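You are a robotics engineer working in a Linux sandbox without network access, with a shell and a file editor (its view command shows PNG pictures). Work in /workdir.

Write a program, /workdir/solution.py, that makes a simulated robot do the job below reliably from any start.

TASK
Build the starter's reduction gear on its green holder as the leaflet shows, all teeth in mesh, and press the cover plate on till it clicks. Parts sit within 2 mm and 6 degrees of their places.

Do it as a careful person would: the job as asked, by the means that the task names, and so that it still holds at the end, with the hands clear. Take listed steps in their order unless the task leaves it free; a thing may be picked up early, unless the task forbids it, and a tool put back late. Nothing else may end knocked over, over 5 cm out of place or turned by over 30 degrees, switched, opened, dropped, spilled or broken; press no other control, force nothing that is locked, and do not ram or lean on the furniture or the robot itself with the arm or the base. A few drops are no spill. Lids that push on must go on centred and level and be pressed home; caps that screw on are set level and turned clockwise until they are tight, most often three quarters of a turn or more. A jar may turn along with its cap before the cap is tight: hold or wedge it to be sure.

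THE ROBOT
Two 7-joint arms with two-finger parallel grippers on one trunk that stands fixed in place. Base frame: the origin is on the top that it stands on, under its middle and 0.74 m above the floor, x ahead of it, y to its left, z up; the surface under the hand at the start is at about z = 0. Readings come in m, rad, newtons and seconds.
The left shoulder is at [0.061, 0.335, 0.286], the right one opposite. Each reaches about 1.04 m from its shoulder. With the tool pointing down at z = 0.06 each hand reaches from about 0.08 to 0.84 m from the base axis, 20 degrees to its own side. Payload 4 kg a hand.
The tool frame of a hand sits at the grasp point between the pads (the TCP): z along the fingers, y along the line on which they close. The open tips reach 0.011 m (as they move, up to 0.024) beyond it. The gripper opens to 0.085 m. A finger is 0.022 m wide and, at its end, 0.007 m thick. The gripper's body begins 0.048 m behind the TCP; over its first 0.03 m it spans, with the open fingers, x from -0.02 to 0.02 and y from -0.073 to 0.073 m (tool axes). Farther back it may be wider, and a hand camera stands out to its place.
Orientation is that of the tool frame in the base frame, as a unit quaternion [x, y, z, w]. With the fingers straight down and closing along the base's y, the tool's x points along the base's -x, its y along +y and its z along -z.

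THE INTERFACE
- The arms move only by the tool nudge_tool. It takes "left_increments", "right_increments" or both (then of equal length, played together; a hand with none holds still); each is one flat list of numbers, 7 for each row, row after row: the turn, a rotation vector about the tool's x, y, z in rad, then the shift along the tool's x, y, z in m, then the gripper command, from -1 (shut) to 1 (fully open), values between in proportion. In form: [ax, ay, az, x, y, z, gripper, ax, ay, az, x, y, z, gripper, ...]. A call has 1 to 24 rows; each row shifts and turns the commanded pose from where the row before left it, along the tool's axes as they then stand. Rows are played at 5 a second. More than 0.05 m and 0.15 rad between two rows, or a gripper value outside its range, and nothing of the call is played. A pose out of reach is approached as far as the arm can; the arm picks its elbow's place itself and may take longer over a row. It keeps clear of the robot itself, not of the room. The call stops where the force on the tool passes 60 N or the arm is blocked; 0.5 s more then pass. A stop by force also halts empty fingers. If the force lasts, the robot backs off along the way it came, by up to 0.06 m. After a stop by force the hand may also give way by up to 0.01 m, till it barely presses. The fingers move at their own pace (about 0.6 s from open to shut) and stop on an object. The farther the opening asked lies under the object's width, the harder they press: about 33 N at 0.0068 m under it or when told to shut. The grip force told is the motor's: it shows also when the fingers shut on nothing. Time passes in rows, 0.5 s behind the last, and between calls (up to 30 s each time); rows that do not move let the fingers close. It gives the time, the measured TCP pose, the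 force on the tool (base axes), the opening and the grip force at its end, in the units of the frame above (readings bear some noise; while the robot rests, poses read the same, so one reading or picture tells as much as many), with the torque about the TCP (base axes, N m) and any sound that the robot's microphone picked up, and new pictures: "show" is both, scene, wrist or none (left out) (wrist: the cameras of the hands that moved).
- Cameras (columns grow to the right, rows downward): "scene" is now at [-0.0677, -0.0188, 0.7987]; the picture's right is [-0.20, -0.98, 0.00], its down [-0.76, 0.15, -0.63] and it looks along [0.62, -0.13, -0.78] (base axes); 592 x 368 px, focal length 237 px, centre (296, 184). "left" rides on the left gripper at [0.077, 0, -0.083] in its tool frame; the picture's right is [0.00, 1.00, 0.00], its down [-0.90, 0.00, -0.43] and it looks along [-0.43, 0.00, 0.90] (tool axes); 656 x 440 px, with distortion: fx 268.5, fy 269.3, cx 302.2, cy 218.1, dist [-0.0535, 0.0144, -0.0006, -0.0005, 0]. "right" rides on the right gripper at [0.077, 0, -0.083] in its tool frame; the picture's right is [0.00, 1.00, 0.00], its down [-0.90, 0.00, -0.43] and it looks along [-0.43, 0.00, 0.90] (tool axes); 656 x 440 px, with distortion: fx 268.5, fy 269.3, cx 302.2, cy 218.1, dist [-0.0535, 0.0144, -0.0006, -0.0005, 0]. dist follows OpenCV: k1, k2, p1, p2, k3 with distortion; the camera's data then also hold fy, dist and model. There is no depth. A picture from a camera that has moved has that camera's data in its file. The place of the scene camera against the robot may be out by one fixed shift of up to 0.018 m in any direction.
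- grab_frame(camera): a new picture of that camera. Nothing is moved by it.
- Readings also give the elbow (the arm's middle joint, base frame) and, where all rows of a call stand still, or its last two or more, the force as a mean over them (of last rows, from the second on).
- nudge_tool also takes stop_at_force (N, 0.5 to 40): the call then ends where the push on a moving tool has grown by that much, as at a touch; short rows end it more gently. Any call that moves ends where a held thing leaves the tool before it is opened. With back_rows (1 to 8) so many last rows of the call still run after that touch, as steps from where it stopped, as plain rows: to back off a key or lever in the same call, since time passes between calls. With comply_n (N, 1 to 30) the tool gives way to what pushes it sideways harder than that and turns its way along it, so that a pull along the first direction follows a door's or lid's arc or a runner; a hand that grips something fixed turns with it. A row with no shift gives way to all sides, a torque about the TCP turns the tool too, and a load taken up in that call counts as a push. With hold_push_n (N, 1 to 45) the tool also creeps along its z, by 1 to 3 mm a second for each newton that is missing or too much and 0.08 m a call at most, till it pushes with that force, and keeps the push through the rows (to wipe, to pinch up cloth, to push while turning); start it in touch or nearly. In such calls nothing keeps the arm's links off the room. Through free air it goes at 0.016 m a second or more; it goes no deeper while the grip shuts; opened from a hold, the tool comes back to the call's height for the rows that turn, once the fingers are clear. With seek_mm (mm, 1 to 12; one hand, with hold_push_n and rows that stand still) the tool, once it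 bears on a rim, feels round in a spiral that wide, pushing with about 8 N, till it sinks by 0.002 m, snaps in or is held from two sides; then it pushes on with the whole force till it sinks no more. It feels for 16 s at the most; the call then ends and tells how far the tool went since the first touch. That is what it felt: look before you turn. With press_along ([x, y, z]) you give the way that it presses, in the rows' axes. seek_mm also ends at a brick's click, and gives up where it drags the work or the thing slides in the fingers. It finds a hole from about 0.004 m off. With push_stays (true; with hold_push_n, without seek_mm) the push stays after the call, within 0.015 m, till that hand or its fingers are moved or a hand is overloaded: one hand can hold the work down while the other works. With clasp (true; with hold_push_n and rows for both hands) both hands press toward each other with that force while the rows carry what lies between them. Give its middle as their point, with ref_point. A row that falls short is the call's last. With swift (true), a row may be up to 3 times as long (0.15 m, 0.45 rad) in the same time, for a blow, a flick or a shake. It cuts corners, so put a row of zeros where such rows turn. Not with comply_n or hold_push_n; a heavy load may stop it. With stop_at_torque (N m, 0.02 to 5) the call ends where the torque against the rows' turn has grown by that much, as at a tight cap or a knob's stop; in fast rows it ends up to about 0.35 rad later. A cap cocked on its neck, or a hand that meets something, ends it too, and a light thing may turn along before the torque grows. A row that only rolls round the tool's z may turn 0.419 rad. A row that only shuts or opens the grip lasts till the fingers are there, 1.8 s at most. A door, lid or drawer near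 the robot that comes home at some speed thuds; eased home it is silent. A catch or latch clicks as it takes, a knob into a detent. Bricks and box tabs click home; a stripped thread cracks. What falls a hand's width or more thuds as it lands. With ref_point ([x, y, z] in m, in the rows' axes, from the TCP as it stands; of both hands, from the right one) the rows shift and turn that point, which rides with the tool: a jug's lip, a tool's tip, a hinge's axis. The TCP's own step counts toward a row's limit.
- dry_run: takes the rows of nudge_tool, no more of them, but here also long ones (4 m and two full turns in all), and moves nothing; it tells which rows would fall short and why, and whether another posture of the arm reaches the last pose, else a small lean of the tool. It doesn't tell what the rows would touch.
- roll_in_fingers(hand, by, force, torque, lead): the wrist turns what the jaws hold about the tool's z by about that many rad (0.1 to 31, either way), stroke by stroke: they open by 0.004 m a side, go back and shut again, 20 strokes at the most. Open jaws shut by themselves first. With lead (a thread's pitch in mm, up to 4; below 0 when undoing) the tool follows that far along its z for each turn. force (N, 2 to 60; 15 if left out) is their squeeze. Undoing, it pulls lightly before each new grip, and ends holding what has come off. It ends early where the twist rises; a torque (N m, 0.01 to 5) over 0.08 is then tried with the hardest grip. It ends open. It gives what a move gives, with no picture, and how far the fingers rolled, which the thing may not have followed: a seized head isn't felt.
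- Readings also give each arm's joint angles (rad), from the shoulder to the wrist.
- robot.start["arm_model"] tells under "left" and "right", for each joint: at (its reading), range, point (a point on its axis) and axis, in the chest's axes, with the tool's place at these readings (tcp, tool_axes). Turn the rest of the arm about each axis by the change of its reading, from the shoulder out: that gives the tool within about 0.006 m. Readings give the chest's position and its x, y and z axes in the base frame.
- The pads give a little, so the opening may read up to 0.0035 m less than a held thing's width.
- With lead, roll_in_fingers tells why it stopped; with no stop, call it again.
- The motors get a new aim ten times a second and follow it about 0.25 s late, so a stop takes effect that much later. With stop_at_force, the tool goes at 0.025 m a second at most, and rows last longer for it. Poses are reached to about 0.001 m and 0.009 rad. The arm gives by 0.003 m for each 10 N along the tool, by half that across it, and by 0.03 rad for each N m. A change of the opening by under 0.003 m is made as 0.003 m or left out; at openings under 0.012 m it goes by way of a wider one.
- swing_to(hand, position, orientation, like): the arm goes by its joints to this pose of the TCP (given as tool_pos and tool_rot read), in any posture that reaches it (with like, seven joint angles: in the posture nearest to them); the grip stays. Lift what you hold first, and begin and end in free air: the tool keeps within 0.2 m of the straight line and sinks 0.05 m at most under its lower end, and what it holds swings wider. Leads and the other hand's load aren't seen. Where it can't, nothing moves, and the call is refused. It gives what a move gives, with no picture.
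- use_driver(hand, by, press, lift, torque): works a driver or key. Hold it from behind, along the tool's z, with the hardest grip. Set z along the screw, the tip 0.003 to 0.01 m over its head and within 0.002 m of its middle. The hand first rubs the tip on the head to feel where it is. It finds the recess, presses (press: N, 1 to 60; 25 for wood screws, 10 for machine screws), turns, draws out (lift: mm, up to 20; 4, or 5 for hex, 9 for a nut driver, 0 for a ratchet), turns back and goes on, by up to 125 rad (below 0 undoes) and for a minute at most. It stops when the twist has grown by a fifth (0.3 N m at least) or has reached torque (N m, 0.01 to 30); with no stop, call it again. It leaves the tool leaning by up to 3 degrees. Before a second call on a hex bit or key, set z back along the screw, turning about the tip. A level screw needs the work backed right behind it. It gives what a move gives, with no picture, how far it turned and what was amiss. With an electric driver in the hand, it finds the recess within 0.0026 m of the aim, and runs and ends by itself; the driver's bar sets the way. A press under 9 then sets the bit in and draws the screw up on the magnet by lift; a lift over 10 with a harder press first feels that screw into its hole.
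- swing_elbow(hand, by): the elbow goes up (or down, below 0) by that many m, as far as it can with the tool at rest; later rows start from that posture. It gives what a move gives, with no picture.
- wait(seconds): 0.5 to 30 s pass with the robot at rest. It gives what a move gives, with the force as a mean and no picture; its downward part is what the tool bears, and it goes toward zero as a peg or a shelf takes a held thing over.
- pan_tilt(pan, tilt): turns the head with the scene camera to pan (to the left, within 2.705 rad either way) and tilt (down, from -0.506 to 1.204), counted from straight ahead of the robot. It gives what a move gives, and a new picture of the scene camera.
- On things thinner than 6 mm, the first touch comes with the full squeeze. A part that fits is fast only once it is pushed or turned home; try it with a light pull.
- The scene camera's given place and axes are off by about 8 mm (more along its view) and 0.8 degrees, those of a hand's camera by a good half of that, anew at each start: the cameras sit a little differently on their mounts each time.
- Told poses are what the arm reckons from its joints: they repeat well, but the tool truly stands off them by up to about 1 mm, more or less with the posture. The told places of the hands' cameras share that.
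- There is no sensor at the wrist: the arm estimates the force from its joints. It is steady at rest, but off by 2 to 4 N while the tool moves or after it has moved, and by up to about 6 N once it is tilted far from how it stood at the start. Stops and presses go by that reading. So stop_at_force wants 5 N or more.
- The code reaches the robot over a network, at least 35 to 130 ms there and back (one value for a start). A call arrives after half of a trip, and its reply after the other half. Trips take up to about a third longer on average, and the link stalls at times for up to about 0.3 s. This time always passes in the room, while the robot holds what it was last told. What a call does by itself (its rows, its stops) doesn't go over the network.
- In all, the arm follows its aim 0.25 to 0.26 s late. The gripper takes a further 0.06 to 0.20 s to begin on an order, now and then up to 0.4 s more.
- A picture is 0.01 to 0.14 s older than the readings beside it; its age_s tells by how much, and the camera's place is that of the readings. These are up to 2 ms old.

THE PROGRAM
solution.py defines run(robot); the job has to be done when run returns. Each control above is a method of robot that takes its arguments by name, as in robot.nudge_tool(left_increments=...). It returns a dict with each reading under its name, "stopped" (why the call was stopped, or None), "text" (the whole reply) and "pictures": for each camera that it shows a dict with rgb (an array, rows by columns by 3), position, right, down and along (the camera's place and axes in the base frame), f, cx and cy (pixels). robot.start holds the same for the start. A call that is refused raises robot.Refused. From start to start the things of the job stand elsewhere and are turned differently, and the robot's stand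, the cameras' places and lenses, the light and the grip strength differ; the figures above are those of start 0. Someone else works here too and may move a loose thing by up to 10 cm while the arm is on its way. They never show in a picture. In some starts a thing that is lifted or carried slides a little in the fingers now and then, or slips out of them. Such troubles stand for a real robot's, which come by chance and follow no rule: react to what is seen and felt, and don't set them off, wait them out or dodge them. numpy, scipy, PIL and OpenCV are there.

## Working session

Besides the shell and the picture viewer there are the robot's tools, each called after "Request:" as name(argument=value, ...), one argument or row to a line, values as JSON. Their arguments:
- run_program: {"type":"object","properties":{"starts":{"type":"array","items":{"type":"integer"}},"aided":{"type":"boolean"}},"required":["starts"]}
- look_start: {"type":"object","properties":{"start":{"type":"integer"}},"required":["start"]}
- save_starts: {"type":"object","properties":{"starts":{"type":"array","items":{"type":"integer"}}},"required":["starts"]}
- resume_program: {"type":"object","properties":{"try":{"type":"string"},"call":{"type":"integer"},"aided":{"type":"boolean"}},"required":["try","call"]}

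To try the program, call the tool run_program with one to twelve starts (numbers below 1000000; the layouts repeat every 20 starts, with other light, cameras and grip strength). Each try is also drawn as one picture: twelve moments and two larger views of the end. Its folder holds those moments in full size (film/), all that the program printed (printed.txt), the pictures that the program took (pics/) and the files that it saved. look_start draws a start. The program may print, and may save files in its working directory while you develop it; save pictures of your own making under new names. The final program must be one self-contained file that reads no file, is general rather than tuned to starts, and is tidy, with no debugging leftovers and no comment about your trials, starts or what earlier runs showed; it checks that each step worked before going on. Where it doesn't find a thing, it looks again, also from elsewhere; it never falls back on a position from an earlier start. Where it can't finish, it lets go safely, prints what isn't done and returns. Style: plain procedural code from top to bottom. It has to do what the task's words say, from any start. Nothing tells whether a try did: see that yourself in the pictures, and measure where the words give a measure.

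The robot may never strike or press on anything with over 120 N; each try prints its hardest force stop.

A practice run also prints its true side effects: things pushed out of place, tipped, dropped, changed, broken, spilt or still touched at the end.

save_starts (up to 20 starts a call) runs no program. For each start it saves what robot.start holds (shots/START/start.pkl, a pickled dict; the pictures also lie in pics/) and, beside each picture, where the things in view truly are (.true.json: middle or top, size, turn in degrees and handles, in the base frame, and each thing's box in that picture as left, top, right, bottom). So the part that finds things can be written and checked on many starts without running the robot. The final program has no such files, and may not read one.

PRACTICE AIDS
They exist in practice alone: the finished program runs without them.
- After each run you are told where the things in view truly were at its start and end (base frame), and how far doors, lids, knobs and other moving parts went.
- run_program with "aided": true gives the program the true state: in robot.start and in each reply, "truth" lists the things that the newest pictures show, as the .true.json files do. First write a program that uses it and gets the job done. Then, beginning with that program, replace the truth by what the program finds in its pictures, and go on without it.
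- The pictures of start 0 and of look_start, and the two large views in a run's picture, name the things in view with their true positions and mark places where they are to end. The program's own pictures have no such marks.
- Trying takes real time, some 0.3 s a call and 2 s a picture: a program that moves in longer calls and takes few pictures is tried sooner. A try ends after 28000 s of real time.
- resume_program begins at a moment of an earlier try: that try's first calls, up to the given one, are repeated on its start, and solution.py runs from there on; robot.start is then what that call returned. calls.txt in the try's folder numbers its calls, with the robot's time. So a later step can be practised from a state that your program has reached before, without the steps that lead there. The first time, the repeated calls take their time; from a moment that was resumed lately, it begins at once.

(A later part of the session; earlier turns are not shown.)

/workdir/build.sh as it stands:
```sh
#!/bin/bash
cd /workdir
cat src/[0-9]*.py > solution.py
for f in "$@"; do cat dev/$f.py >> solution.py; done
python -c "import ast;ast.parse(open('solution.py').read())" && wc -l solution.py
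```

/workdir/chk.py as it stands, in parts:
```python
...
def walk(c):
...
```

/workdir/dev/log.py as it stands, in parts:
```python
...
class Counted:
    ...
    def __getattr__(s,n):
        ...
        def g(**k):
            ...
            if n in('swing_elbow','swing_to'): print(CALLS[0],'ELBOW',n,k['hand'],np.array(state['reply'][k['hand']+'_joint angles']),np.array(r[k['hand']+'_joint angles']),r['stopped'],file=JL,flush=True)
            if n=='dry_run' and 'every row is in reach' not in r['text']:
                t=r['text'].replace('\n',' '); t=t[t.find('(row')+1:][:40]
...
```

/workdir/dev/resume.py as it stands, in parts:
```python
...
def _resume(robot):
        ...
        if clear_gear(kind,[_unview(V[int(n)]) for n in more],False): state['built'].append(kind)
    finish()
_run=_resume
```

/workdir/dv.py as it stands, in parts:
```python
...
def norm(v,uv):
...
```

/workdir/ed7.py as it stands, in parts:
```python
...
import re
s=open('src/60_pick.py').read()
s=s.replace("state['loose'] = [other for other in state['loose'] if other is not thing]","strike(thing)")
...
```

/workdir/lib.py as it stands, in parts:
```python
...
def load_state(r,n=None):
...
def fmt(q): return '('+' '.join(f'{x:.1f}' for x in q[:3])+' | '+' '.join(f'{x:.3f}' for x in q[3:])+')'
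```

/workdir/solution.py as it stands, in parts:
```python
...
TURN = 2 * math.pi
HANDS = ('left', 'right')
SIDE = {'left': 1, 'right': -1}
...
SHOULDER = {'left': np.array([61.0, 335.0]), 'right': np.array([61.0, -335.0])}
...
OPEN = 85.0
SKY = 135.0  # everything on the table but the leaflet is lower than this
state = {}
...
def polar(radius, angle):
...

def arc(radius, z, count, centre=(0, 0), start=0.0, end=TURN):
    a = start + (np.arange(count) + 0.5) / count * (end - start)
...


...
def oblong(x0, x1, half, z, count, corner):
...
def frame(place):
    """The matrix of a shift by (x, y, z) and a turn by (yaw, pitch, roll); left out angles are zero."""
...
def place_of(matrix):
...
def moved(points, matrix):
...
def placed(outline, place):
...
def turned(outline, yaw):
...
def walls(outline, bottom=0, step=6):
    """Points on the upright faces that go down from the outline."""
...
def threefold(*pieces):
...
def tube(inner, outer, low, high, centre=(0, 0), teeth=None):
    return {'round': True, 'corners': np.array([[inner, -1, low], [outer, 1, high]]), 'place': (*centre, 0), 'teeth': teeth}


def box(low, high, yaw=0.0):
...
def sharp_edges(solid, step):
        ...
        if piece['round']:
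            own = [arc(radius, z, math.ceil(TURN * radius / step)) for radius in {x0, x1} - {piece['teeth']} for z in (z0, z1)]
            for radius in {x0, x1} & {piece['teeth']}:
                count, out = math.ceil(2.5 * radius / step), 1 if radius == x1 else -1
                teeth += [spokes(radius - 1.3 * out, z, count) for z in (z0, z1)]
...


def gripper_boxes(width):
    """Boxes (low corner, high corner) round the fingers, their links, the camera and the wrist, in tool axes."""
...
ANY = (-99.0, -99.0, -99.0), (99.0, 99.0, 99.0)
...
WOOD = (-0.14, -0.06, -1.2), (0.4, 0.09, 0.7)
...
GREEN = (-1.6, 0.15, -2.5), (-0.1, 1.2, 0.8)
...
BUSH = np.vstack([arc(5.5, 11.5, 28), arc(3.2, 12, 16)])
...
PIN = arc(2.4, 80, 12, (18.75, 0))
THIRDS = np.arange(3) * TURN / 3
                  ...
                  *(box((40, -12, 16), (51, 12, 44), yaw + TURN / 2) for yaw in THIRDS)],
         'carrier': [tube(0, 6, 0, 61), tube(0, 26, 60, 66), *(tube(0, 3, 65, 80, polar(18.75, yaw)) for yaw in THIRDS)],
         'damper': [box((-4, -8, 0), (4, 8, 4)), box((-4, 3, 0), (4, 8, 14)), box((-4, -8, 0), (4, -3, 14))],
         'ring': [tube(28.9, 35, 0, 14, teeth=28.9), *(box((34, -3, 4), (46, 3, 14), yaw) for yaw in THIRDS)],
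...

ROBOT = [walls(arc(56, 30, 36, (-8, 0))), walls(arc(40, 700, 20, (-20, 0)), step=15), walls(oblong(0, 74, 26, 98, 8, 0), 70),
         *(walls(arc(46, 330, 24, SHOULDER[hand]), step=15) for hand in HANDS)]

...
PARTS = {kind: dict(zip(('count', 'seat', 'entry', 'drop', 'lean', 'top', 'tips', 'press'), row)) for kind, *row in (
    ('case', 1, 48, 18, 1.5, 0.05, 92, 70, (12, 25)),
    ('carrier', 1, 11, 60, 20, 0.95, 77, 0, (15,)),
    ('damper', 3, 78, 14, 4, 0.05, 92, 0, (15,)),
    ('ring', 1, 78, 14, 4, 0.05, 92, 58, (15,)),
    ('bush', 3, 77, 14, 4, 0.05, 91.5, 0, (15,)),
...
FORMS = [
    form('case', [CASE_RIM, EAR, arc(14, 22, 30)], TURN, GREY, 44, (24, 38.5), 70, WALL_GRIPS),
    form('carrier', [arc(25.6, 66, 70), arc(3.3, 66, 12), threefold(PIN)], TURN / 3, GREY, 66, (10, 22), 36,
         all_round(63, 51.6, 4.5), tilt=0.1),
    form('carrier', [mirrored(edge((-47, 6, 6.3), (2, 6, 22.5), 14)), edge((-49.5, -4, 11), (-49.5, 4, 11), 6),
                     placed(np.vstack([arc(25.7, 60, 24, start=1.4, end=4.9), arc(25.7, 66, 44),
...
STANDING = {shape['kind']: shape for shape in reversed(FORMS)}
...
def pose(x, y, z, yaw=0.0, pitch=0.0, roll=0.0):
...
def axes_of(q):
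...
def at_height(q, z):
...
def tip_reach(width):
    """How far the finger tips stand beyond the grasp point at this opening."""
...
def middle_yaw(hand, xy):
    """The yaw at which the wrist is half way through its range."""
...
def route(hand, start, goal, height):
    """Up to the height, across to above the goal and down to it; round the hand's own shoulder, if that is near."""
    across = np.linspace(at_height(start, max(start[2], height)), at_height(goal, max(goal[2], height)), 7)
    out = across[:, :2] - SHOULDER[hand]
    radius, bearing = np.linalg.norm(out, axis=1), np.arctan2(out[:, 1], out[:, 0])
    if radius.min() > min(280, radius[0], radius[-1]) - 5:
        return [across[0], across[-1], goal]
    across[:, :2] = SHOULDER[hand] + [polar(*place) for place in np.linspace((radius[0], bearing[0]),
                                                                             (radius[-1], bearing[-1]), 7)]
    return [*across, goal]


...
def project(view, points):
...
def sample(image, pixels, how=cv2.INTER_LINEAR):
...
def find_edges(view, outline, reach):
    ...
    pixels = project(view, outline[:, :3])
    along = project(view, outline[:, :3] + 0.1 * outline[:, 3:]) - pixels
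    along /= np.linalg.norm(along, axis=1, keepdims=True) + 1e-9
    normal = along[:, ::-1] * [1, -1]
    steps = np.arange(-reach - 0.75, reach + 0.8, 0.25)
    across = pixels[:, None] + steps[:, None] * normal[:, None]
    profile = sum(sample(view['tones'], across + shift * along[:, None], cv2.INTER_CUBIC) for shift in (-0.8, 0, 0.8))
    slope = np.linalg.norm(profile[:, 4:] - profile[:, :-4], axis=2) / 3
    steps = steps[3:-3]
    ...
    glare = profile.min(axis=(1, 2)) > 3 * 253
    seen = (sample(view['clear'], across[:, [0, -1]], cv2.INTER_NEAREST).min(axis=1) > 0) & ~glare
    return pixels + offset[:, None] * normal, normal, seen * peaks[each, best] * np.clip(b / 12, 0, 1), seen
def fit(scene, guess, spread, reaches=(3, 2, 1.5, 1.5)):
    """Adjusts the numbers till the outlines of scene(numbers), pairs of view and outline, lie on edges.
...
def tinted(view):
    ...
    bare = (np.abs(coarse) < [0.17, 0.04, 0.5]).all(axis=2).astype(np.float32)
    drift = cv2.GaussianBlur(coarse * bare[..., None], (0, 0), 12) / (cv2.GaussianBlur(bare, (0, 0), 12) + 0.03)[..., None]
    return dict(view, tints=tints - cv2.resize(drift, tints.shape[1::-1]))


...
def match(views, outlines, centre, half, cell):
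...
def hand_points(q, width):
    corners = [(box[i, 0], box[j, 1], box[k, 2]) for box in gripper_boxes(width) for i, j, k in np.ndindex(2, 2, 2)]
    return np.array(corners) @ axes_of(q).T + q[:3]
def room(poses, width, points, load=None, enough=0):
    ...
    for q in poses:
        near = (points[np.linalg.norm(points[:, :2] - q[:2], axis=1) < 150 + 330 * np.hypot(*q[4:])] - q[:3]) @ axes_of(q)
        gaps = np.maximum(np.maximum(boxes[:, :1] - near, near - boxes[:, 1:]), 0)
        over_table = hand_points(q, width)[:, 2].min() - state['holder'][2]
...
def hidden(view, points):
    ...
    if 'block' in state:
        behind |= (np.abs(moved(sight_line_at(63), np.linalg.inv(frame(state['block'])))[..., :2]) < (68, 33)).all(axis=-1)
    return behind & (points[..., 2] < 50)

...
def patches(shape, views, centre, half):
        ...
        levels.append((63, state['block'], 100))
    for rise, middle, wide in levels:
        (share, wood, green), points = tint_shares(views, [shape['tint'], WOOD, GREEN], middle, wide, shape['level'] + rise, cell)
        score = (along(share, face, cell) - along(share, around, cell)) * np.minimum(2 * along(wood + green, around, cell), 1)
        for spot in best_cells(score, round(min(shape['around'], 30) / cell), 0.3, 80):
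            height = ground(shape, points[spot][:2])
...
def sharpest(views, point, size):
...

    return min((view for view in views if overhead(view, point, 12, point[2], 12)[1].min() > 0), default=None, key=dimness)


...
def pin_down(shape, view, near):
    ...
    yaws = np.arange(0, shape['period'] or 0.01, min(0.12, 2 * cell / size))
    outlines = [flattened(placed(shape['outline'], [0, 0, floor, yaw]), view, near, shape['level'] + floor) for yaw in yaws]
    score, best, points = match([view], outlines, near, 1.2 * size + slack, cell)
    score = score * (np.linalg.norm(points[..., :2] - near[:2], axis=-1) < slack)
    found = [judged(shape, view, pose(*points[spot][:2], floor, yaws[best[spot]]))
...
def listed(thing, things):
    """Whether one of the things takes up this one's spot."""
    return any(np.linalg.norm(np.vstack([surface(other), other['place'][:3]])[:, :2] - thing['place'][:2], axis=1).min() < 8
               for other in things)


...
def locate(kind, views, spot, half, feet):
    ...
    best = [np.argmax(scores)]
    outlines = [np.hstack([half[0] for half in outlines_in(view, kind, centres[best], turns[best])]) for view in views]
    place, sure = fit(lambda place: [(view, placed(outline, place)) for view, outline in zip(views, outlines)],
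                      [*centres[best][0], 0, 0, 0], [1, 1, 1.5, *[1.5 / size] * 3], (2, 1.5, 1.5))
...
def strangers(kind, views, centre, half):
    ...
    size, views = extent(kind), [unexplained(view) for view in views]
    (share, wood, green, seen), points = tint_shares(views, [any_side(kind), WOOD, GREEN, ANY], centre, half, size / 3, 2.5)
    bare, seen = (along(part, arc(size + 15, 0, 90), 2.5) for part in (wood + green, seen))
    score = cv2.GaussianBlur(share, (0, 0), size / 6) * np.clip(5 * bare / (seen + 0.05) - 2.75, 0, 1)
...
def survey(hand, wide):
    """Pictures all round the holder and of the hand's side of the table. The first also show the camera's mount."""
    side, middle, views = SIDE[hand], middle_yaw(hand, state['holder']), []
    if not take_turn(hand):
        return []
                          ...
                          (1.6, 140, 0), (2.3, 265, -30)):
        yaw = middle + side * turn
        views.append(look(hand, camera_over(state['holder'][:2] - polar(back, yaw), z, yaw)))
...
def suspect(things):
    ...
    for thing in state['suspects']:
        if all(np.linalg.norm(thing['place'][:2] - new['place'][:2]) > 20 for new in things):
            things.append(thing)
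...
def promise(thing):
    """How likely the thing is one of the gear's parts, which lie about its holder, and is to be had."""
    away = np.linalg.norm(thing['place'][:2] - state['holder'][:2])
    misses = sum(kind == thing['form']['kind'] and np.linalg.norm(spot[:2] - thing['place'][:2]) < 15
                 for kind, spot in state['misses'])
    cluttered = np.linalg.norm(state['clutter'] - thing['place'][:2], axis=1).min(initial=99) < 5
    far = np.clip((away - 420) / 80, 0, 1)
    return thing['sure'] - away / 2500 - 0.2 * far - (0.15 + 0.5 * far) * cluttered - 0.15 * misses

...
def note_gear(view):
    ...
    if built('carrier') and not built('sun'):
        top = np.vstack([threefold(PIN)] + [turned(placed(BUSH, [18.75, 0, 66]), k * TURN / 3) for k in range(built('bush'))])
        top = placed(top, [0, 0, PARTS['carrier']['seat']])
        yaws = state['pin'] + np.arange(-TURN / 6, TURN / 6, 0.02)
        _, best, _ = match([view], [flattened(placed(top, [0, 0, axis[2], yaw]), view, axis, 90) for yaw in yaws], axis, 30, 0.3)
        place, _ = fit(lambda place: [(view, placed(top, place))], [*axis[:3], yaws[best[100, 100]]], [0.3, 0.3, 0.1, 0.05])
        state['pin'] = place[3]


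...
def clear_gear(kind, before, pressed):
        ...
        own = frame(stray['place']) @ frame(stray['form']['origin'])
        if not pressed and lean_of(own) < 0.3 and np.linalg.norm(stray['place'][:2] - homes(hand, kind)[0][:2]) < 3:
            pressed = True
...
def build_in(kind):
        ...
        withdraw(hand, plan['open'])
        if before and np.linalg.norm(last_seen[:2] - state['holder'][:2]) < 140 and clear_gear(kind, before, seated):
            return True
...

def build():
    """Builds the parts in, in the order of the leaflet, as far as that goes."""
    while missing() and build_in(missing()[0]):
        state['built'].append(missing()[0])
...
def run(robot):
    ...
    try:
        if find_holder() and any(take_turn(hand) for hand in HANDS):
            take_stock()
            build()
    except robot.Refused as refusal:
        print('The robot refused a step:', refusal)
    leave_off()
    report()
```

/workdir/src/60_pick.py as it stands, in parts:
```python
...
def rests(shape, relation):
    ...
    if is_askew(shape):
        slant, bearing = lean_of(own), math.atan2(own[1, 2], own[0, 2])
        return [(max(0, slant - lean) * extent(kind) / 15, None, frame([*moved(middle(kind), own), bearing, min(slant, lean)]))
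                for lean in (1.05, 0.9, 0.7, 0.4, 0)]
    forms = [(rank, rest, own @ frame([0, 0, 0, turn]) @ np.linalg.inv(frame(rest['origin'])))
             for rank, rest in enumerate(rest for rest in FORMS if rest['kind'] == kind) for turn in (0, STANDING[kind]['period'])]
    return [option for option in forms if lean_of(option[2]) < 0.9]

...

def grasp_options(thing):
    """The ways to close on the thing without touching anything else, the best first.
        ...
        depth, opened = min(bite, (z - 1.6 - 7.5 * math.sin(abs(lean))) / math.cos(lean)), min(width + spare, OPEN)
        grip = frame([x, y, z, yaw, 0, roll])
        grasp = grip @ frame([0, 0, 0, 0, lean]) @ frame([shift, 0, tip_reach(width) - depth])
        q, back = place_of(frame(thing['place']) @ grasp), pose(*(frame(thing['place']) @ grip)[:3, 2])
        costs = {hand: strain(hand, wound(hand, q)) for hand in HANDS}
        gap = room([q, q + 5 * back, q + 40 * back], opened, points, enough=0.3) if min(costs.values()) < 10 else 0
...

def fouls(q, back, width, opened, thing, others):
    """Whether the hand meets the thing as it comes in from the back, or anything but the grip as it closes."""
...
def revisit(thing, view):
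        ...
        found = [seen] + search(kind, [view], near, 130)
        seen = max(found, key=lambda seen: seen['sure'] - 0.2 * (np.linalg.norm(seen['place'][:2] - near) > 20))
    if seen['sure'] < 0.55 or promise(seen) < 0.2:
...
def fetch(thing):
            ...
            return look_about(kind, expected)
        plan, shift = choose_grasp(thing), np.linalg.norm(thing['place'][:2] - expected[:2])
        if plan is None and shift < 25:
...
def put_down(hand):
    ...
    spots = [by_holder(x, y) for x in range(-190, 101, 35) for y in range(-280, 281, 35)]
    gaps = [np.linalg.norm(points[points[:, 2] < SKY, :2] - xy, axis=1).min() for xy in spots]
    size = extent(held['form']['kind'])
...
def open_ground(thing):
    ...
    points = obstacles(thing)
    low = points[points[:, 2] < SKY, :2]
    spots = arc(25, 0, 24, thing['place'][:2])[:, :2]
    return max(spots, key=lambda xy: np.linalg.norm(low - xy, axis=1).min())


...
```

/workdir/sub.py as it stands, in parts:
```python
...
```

```bash
cd /workdir; cat > ed10.py <<'E'
from sub import sub
sub('15',"""    return {'round': True, 'corners': np.array([[inner, -1, low], [outer, 1, high]]), 'place': (*centre, 0), 'teeth': teeth}
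""","""    corners = np.array([[inner, -1, low], [outer, 1, high]])
    return {'round': True, 'corners': corners, 'place': (*centre, 0), 'teeth': teeth}
""")
sub('15',"""            own = [arc(radius, z, math.ceil(TURN * radius / step)) for radius in {x0, x1} - {piece['teeth']} for z in (z0, z1)]
""","""            own = [arc(radius, z, math.ceil(TURN * radius / step))
                   for radius in {x0, x1} - {piece['teeth']} for z in (z0, z1)]
""")
sub('17',"""[tube(0, 6, 0, 61), tube(0, 26, 60, 66), *(tube(0, 3, 65, 80, polar(18.75, yaw)) for yaw in THIRDS)],""",
"""[tube(0, 6, 0, 61), tube(0, 26, 60, 66),
                     *(tube(0, 3, 65, 80, polar(18.75, yaw)) for yaw in THIRDS)],""")
sub('17',"""ROBOT = [walls(arc(56, 30, 36, (-8, 0))), walls(arc(40, 700, 20, (-20, 0)), step=15), walls(oblong(0, 74, 26, 98, 8, 0), 70),
         *(walls""","""# Points on the robot's foot, trunk, front plate and shoulders.
ROBOT = [walls(arc(56, 30, 36, (-8, 0))), walls(arc(40, 700, 20, (-20, 0)), step=15),
         walls(oblong(0, 74, 26, 98, 8, 0), 70),
         *(walls""")
sub('30',"""    drift = cv2.GaussianBlur(coarse * bare[..., None], (0, 0), 12) / (cv2.GaussianBlur(bare, (0, 0), 12) + 0.03)[..., None]
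""","""    drift = cv2.GaussianBlur(coarse * bare[..., None], (0, 0), 12)
    drift /= cv2.GaussianBlur(bare, (0, 0), 12)[..., None] + 0.03
""")
sub('30',"""    along = project(view, outline[:, :3] + 0.1 * outline[:, 3:]) - pixels
    along /= np.linalg.norm(along, axis=1, keepdims=True) + 1e-9
    normal = along[:, ::-1] * [1, -1]
    steps = np.arange(-reach - 0.75, reach + 0.8, 0.25)
    across = pixels[:, None] + steps[:, None] * normal[:, None]
    profile = sum(sample(view['tones'], across + shift * along[:, None], cv2.INTER_CUBIC) for shift in (-0.8, 0, 0.8))
""","""    way = project(view, outline[:, :3] + 0.1 * outline[:, 3:]) - pixels
    way /= np.linalg.norm(way, axis=1, keepdims=True) + 1e-9
    normal = way[:, ::-1] * [1, -1]
    steps = np.arange(-reach - 0.75, reach + 0.8, 0.25)
    cuts = pixels[:, None] + steps[:, None] * normal[:, None]
    profile = sum(sample(view['tones'], cuts + shift * way[:, None], cv2.INTER_CUBIC) for shift in (-0.8, 0, 0.8))
""")
sub('30',"across[:, [0, -1]]","cuts[:, [0, -1]]")
sub('20','''    across = np.linspace(at_height(start, max(start[2], height)), at_height(goal, max(goal[2], height)), 7)
    out = across[:, :2] - SHOULDER[hand]
''','''    level = np.linspace(at_height(start, max(start[2], height)), at_height(goal, max(goal[2], height)), 7)
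    out = level[:, :2] - SHOULDER[hand]
''')
sub('20','''        return [across[0], across[-1], goal]
    across[:, :2] = SHOULDER[hand] + [polar(*place) for place in np.linspace((radius[0], bearing[0]),
                                                                             (radius[-1], bearing[-1]), 7)]
    return [*across, goal]
''','''        return [level[0], level[-1], goal]
    bow = np.linspace((radius[0], bearing[0]), (radius[-1], bearing[-1]), 7)
    level[:, :2] = SHOULDER[hand] + [polar(*place) for place in bow]
    return [*level, goal]
''')
sub('35',"""        near = (points[np.linalg.norm(points[:, :2] - q[:2], axis=1) < 150 + 330 * np.hypot(*q[4:])] - q[:3]) @ axes_of(q)
""","""        near = points[np.linalg.norm(points[:, :2] - q[:2], axis=1) < 150 + 330 * np.hypot(*q[4:])]
        near = (near - q[:3]) @ axes_of(q)
""")
sub('35',"corners = [(box[i, 0], box[j, 1], box[k, 2]) for box in gripper_boxes(width) for i, j, k in np.ndindex(2, 2, 2)]",
"corners = [corner for low, high in gripper_boxes(width) for corner in itertools.product(*zip(low, high))]")
sub('45',"""        behind |= (np.abs(moved(sight_line_at(63), np.linalg.inv(frame(state['block'])))[..., :2]) < (68, 33)).all(axis=-1)
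""","""        on_top = moved(sight_line_at(63), np.linalg.inv(frame(state['block'])))
        behind |= (np.abs(on_top[..., :2]) < (68, 33)).all(axis=-1)
""")
sub('45',"""    for rise, middle, wide in levels:
        (share, wood, green), points = tint_shares(views, [shape['tint'], WOOD, GREEN], middle, wide, shape['level'] + rise, cell)
        score = (along(share, face, cell) - along(share, around, cell)) * np.minimum(2 * along(wood + green, around, cell), 1)
""","""    for rise, *area in levels:
        (share, *bare), points = tint_shares(views, [shape['tint'], WOOD, GREEN], *area, shape['level'] + rise, cell)
        score = along(share, face, cell) - along(share, around, cell)
        score *= np.minimum(2 * along(sum(bare), around, cell), 1)
""")
sub('45',"""    return min((view for view in views if overhead(view, point, 12, point[2], 12)[1].min() > 0), default=None, key=dimness)
""","""    showing = [view for view in views if overhead(view, point, 12, point[2], 12)[1].min() > 0]
    return min(showing, default=None, key=dimness)
""")
sub('45',"""    outlines = [flattened(placed(shape['outline'], [0, 0, floor, yaw]), view, near, shape['level'] + floor) for yaw in yaws]
""","""    outlines = [flattened(placed(shape['outline'], [0, 0, floor, yaw]), view, near, shape['level'] + floor)
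                for yaw in yaws]
""")
sub('45',"""    return any(np.linalg.norm(np.vstack([surface(other), other['place'][:3]])[:, :2] - thing['place'][:2], axis=1).min() < 8
               for other in things)
""","""    bodies = (np.vstack([surface(other), other['place'][:3]]) for other in things)
    return any(distance(points, thing['place']) < 8 for points in bodies)
""")
sub('15','''def arc(radius''','''def distance(points, spot):
    """How far the nearest of the points is from the spot, as seen from above."""
    return np.linalg.norm(np.atleast_2d(points)[:, :2] - spot[:2], axis=1).min(initial=np.inf)


def arc(radius''')
sub('47',"""    (share, wood, green, seen), points = tint_shares(views, [any_side(kind), WOOD, GREEN, ANY], centre, half, size / 3, 2.5)
""","""    tints = [any_side(kind), WOOD, GREEN, ANY]
    (share, wood, green, seen), points = tint_shares(views, tints, centre, half, size / 3, 2.5)
""")
sub('47',"""    outlines = [np.hstack([half[0] for half in outlines_in(view, kind, centres[best], turns[best])]) for view in views]
""","""    outlines = [np.concatenate(outlines_in(view, kind, centres[best], turns[best]), axis=2)[0] for view in views]
""")
sub('60',"""        slant, bearing = lean_of(own), math.atan2(own[1, 2], own[0, 2])
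        return [(max(0, slant - lean) * extent(kind) / 15, None, frame([*moved(middle(kind), own), bearing, min(slant, lean)]))
                for lean in (1.05, 0.9, 0.7, 0.4, 0)]
    forms = [(rank, rest, own @ frame([0, 0, 0, turn]) @ np.linalg.inv(frame(rest['origin'])))
             for rank, rest in enumerate(rest for rest in FORMS if rest['kind'] == kind) for turn in (0, STANDING[kind]['period'])]
""","""        centre, slant, bearing = moved(middle(kind), own), lean_of(own), math.atan2(own[1, 2], own[0, 2])
        return [(max(0, slant - lean) * extent(kind) / 15, None, frame([*centre, bearing, min(slant, lean)]))
                for lean in (1.05, 0.9, 0.7, 0.4, 0)]
    forms = [(rank, rest, own @ frame([0, 0, 0, turn]) @ np.linalg.inv(frame(rest['origin'])))
             for rank, rest in enumerate(rest for rest in FORMS if rest['kind'] == kind)
             for turn in (0, STANDING[kind]['period'])]
""")
s=open('src/60_pick.py').read()
a=s.index('def grasp_options('); b=s.index('def fouls(')
open('src/60_pick.py','w').write(s[:a]+'''def detour_of(hand, shape, relation):
    """How far from the gear a part is that is held so, and how awkward it is to put in.

    The detour is 0 if the part can go straight into the gear, 1 if it has first to be stood on the table,
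    and more if it has first to be laid down in another way.
    """
    kind, own = shape['kind'], relation @ frame(shape['origin'])
    if is_askew(shape):
        return 1, 0
    if lean_of(own) < PARTS[kind]['lean']:
        awkward = min(strain(hand, q) for q in entries(hand, kind, own))
        if awkward < 10:
            return 0, awkward
    return 1 + rests(shape, relation)[0][0], 0


def grasp_options(thing):
    """The ways to close on the thing without touching anything else, the best first."""
    shape, points, options = thing['form'], obstacles(thing), []
    for (x, y, z, yaw, width, bite, roll), (lean, shift, spare) in approaches(shape):
        depth, opened = min(bite, (z - 1.6 - 7.5 * math.sin(abs(lean))) / math.cos(lean)), min(width + spare, OPEN)
        grip = frame([x, y, z, yaw, 0, roll]) @ frame([0, 0, 0, 0, lean])
        hold = grip @ frame([shift, 0, tip_reach(width) - depth])
        q = place_of(frame(thing['place']) @ hold)
        back = pose(*(frame(thing['place']) @ frame([x, y, z, yaw, 0, roll]))[:3, 2])
        hands = [hand for hand in HANDS if strain(hand, wound(hand, q)) < 10]
        gap = room([q, q + 5 * back, q + 40 * back], opened, points, enough=0.3) if hands else 0
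        if gap < (0.3 if is_askew(shape) else 1.2) or is_askew(shape) and fouls(q, back, width, opened, thing, points):
            continue
        slant = lean_of(np.linalg.inv(frame(shape['origin'])) @ hold)
        tilted = abs(lean) + 3 * abs(roll) + (2 if is_small(shape['kind']) else 5) * slant
        cramped = max(0, 10 - gap) / 4 + 1 / gap + (12 - spare) / 3
        unsure = width / 8 - min(depth, 11 - abs(shift)) / 1.5
        for hand in hands:
            goal, (detour, awkward) = wound(hand, q), detour_of(hand, shape, np.linalg.inv(hold))
            bother = 0.7 * (hand != state['at work']) + 0.1 * abs(goal[3] - state['aim'][hand][3])
            options.append({'hand': hand, 'pose': goal, 'hover': goal + (max(depth, 2) + 14) * back,
                            'width': width, 'open': opened, 'detour': detour,
                            'cost': strain(hand, goal) + awkward + tilted + cramped + unsure + bother})
    return sorted(options, key=lambda plan: (plan['detour'], plan['cost']))


'''+s[b:])
sub('60','''        grip = frame([x, y, z, yaw, 0, roll]) @ frame([0, 0, 0, 0, lean])
        hold = grip @ frame([shift, 0, tip_reach(width) - depth])
        q = place_of(frame(thing['place']) @ hold)
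        back = pose(*(frame(thing['place']) @ frame([x, y, z, yaw, 0, roll]))[:3, 2])
''','''        grip = frame([x, y, z, yaw, 0, roll])
        hold = grip @ frame([0, 0, 0, 0, lean]) @ frame([shift, 0, tip_reach(width) - depth])
        q, back = place_of(frame(thing['place']) @ hold), pose(*(frame(thing['place']) @ grip)[:3, 2])
''')
sub('70','''        top = np.vstack([threefold(PIN)] + [turned(placed(BUSH, [18.75, 0, 66]), k * TURN / 3) for k in range(built('bush'))])
        top = placed(top, [0, 0, PARTS['carrier']['seat']])
        yaws = state['pin'] + np.arange(-TURN / 6, TURN / 6, 0.02)
        _, best, _ = match([view], [flattened(placed(top, [0, 0, axis[2], yaw]), view, axis, 90) for yaw in yaws], axis, 30, 0.3)
        place, _ = fit(lambda place: [(view, placed(top, place))], [*axis[:3], yaws[best[100, 100]]], [0.3, 0.3, 0.1, 0.05])
        state['pin'] = place[3]
''','''        bushes = [turned(placed(BUSH, [18.75, 0, 66]), yaw) for yaw in THIRDS[:built('bush')]]
        top = placed(np.vstack([threefold(PIN), *bushes]), [0, 0, PARTS['carrier']['seat']])
        yaws = state['pin'] + np.arange(-TURN / 6, TURN / 6, 0.02)
        outlines = [flattened(placed(top, [0, 0, axis[2], yaw]), view, axis, 90) for yaw in yaws]
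        _, best, _ = match([view], outlines, axis, 30, 0.3)
        guess = [*axis[:3], yaws[best[len(best) // 2, len(best) // 2]]]
        state['pin'] = fit(lambda place: [(view, placed(top, place))], guess, [0.3, 0.3, 0.1, 0.05])[0][3]
''')
sub('50','''    side, middle, views = SIDE[hand], middle_yaw(hand, state['holder']), []
''','''    side, views = SIDE[hand], []
''')
sub('50',"yaw = middle + side * turn","yaw = middle_yaw(hand, state['holder']) + side * turn")
sub('50',"if all(np.linalg.norm(thing['place'][:2] - new['place'][:2]) > 20 for new in things):","if all(distance(thing['place'], new['place']) > 20 for new in things):")
sub('50','''    away = np.linalg.norm(thing['place'][:2] - state['holder'][:2])
    misses = sum(kind == thing['form']['kind'] and np.linalg.norm(spot[:2] - thing['place'][:2]) < 15
                 for kind, spot in state['misses'])
    cluttered = np.linalg.norm(state['clutter'] - thing['place'][:2], axis=1).min(initial=99) < 5
    far = np.clip((away - 420) / 80, 0, 1)
''','''    away, cluttered = distance(state['holder'], thing['place']), distance(state['clutter'], thing['place']) < 5
    misses = sum(kind == thing['form']['kind'] and distance(spot, thing['place']) < 15 for kind, spot in state['misses'])
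    far = np.clip((away - 420) / 80, 0, 1)
''')
sub('60',"0.2 * (np.linalg.norm(seen['place'][:2] - near) > 20)","0.2 * (distance(seen['place'], near) > 20)")
sub('60',"np.linalg.norm(thing['place'][:2] - expected[:2])","distance(thing['place'], expected)")
sub('60',"[np.linalg.norm(points[points[:, 2] < SKY, :2] - xy, axis=1).min() for xy in spots]","[distance(points[points[:, 2] < SKY], xy) for xy in spots]")
sub('60','''    low = points[points[:, 2] < SKY, :2]
    spots = arc(25, 0, 24, thing['place'][:2])[:, :2]
    return max(spots, key=lambda xy: np.linalg.norm(low - xy, axis=1).min())
''','''    return max(arc(25, 0, 24, thing['place'][:2]), key=lambda spot: distance(points[points[:, 2] < SKY], spot))
''')
sub('70',"np.linalg.norm(stray['place'][:2] - homes(hand, kind)[0][:2]) < 3","distance(stray['place'], homes(hand, kind)[0]) < 3")
sub('70',"np.linalg.norm(last_seen[:2] - state['holder'][:2]) < 140","distance(last_seen, state['holder']) < 140")
sub('90','''def build():
    """Builds the parts in, in the order of the leaflet, as far as that goes."""
    while''','''def look_over():
    if find_holder() and any(take_turn(hand) for hand in HANDS):
        take_stock()


def build():
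    """Builds the parts in, in the order of the leaflet, as far as that goes."""
    while state['at work'] and''')
sub('90','''    try:
        if find_holder() and any(take_turn(hand) for hand in HANDS):
            take_stock()
            build()
    except robot.Refused as refusal:
        print('The robot refused a step:', refusal)
    leave_off()
    report()
''','''    for step in (look_over, build, leave_off):
        try:
            step()
        except robot.Refused as refusal:
            print('The robot refused a step:', refusal)
    report()
''')
E
python ed10.py; sed -i 's/^    finish()/    build(); leave_off(); report()/' dev/resume.py; ./build.sh; python chk.py;  awk 'length>120{print FILENAME":"FNR": "$0}' src/*.py; python - <<'E'
import ast
t=ast.parse(open('/workdir/solution.py').read())
F={n.name for n in t.body if isinstance(n,ast.FunctionDef)}
for f in t.body:
    if isinstance(f,ast.FunctionDef):
        s={n.id for n in ast.walk(f) if isinstance(n,ast.Name) and isinstance(n.ctx,ast.Store)}|{n.arg for n in ast.walk(f) if isinstance(n,ast.arg)}
        if s&F: print(f.name,s&F)
E
```

```text
1874 solution.py
unused: []
long lines: 1
src/50_survey.py:142:     misses = sum(kind == thing['form']['kind'] and distance(spot, thing['place']) < 15 for kind, spot in state['misses'])
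```

```bash
cd /workdir; python - <<'E'
from sub import sub
sub('50',"""    misses = sum(kind == thing['form']['kind'] and distance(spot, thing['place']) < 15 for kind, spot in state['misses'])
""","""    misses = sum(distance(spot, thing['place']) < 15 for kind, spot in state['misses'] if kind == thing['form']['kind'])
""")
E
./build.sh; python chk.py; cat > t42.py <<'E'
exec(open('lib.py').read())
# smoke test of the changed planning code with a fake robot that reaches everything
class R:
    class Refused(Exception): pass
    def dry_run(s,**k): return {'text':'every row is in reach'}
load_state('040_start51',765); state.update(held=None,robot=R(),trail={h:[] for h in HANDS})
calls=[]
def go(hand,goal,*a,**k): calls.append(('go',fmt(goal))); state['aim'][hand]=goal; return True
def move(hand,poses,*a,**k): calls.append(('move',fmt(poses[-1]))); state['aim'][hand]=poses[-1]; return True
def bear_down(hand,f,slide=0,**k): calls.append(('bear',slide))
def set_fingers(*a): pass
holds=lambda h: state['held'] is not None
th=[t for t in state['loose'] if distance(t['place'],np.array([264,90]))<5][0]
state['loose']=[t for t in state['loose'] if t['form']['kind']=='sun']
t0=time.time(); print(len(grasp_options(th)),time.time()-t0)
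a=askew('planet',frame(th['place']),1); t0=time.time(); O=grasp_options(a); print(len(O),time.time()-t0,[(o['hand'],fmt(o['pose'])) for o in O[:2]])
t0=time.time(); coax(a,open_ground(a)); print(calls,time.time()-t0)
for sh in FORMS:
    th={'form':sh,'place':pose(170,-100,-1,0.4),'sure':1}; state['built']=[k for k in PARTS for _ in range(PARTS[k]['count'])]; state['built']=state['built'][:state['built'].index(sh['kind'])]
    t0=time.time(); O=grasp_options(th); t1=time.time(); p=O[0]
    out=''
    if p['detour']:
        state['held']={'form':sh,'width':p['width'],'place':place_of(np.linalg.inv(frame(p['pose']))@frame(th['place']))}; state['aim'][p['hand']]=p['pose']
        put_down(p['hand']); n=state['loose'].pop(); out=f"-> form {[f is n['form'] for f in FORMS].index(True)} {fmt(n['place'])} {time.time()-t1:.1f}s"
    print([f is sh for f in FORMS].index(True),sh['kind'],len(O),p['hand'],p['detour'],fmt(p['pose']),p['width'],'%.1fs'%(t1-t0),out)
E
python t42.py
```

```text
1874 solution.py
unused: []
long lines: 0
0 0.9318456649780273
3 19.07221293449402 [('right', '(249.6 93.0 27.8 | -0.175 -0.530 0.000)'), ('right', '(251.9 92.6 29.0 | -3.316 0.326 0.000)')]
[('go', '(237.4 92.4 135.0 | -3.217 0.600 0.000)'), ('move', '(237.4 92.4 70.5 | -3.217 0.600 0.000)'), ('move', '(259.9 90.7 41.5 | -3.217 0.600 0.000)'), ('move', '(259.9 90.7 35.5 | -3.217 0.600 0.000)'), ('bear', array([-16.63,   6.89,   0.  ,   0.  ,   0.  ,   0.  ])), ('move', '(237.4 92.4 68.5 | -3.217 0.600 0.000)'), ('move', '(237.4 92.4 135.0 | -3.217 0.600 0.000)')] 7.433997631072998
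0 case 186 right 0 (204.8 -85.3 56.5 | -1.171 0.000 0.000) 8.0 0.6s 
1 carrier 166 right 0 (170.0 -100.0 78.3 | -3.091 0.000 0.000) 51.6 1.4s 
2 carrier 14 left 0 (179.9 -95.8 38.0 | 0.400 0.300 -0.000) 51.6 0.1s 
3 damper 80 left 0 (170.0 -100.0 32.0 | 1.971 0.000 0.000) 8.2 0.3s 
4 damper 76 left 2 (170.0 -100.0 26.5 | 1.971 0.000 0.000) 14.2 0.3s -> form 4 (117.3 -164.8 -1.4 | 0.000 0.000 0.000) 0.5s
5 damper 80 left 2 (160.7 -103.9 28.4 | 0.400 -0.800 0.000) 15.2 0.4s -> form 4 (117.3 -164.8 -1.4 | 3.142 0.000 0.000) 4.6s
6 ring 52 left 0 (170.0 -100.0 23.8 | 0.400 0.000 0.000) 70.3 0.3s 
7 bush 362 left 0 (170.0 -100.0 30.7 | 0.051 0.000 0.000) 11.0 2.4s 
8 bush 76 left 2 (170.9 -99.6 26.5 | 0.400 0.000 0.000) 11.0 0.4s -> form 8 (117.3 -164.8 -1.4 | 0.785 0.000 0.000) 0.8s
9 planet 362 left 0 (170.0 -100.0 30.3 | 0.749 0.000 0.000) 24.3 2.0s 
10 planet 76 left 2 (170.0 -100.0 38.5 | 1.971 0.000 0.000) 12.0 0.4s -> form 10 (117.3 -164.8 -1.4 | 0.000 0.000 0.000) 0.8s
11 sun 438 right 0 (170.0 -100.0 108.5 | -3.091 0.000 0.000) 11.7 2.8s 
12 sun 72 right 2 (178.3 -96.5 27.0 | -2.742 0.000 0.000) 11.7 0.4s -> form 12 (151.9 185.3 -0.8 | 0.785 0.000 0.000) 3.4s
13 cover 147 left 0 (170.0 -100.0 28.0 | 1.796 0.000 0.000) 32.0 0.8s 
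```

```bash
cd /workdir; ./build.sh log drop; python chk.py | head -3
```

```text
1979 solution.py
unused: []
long lines: 16
```

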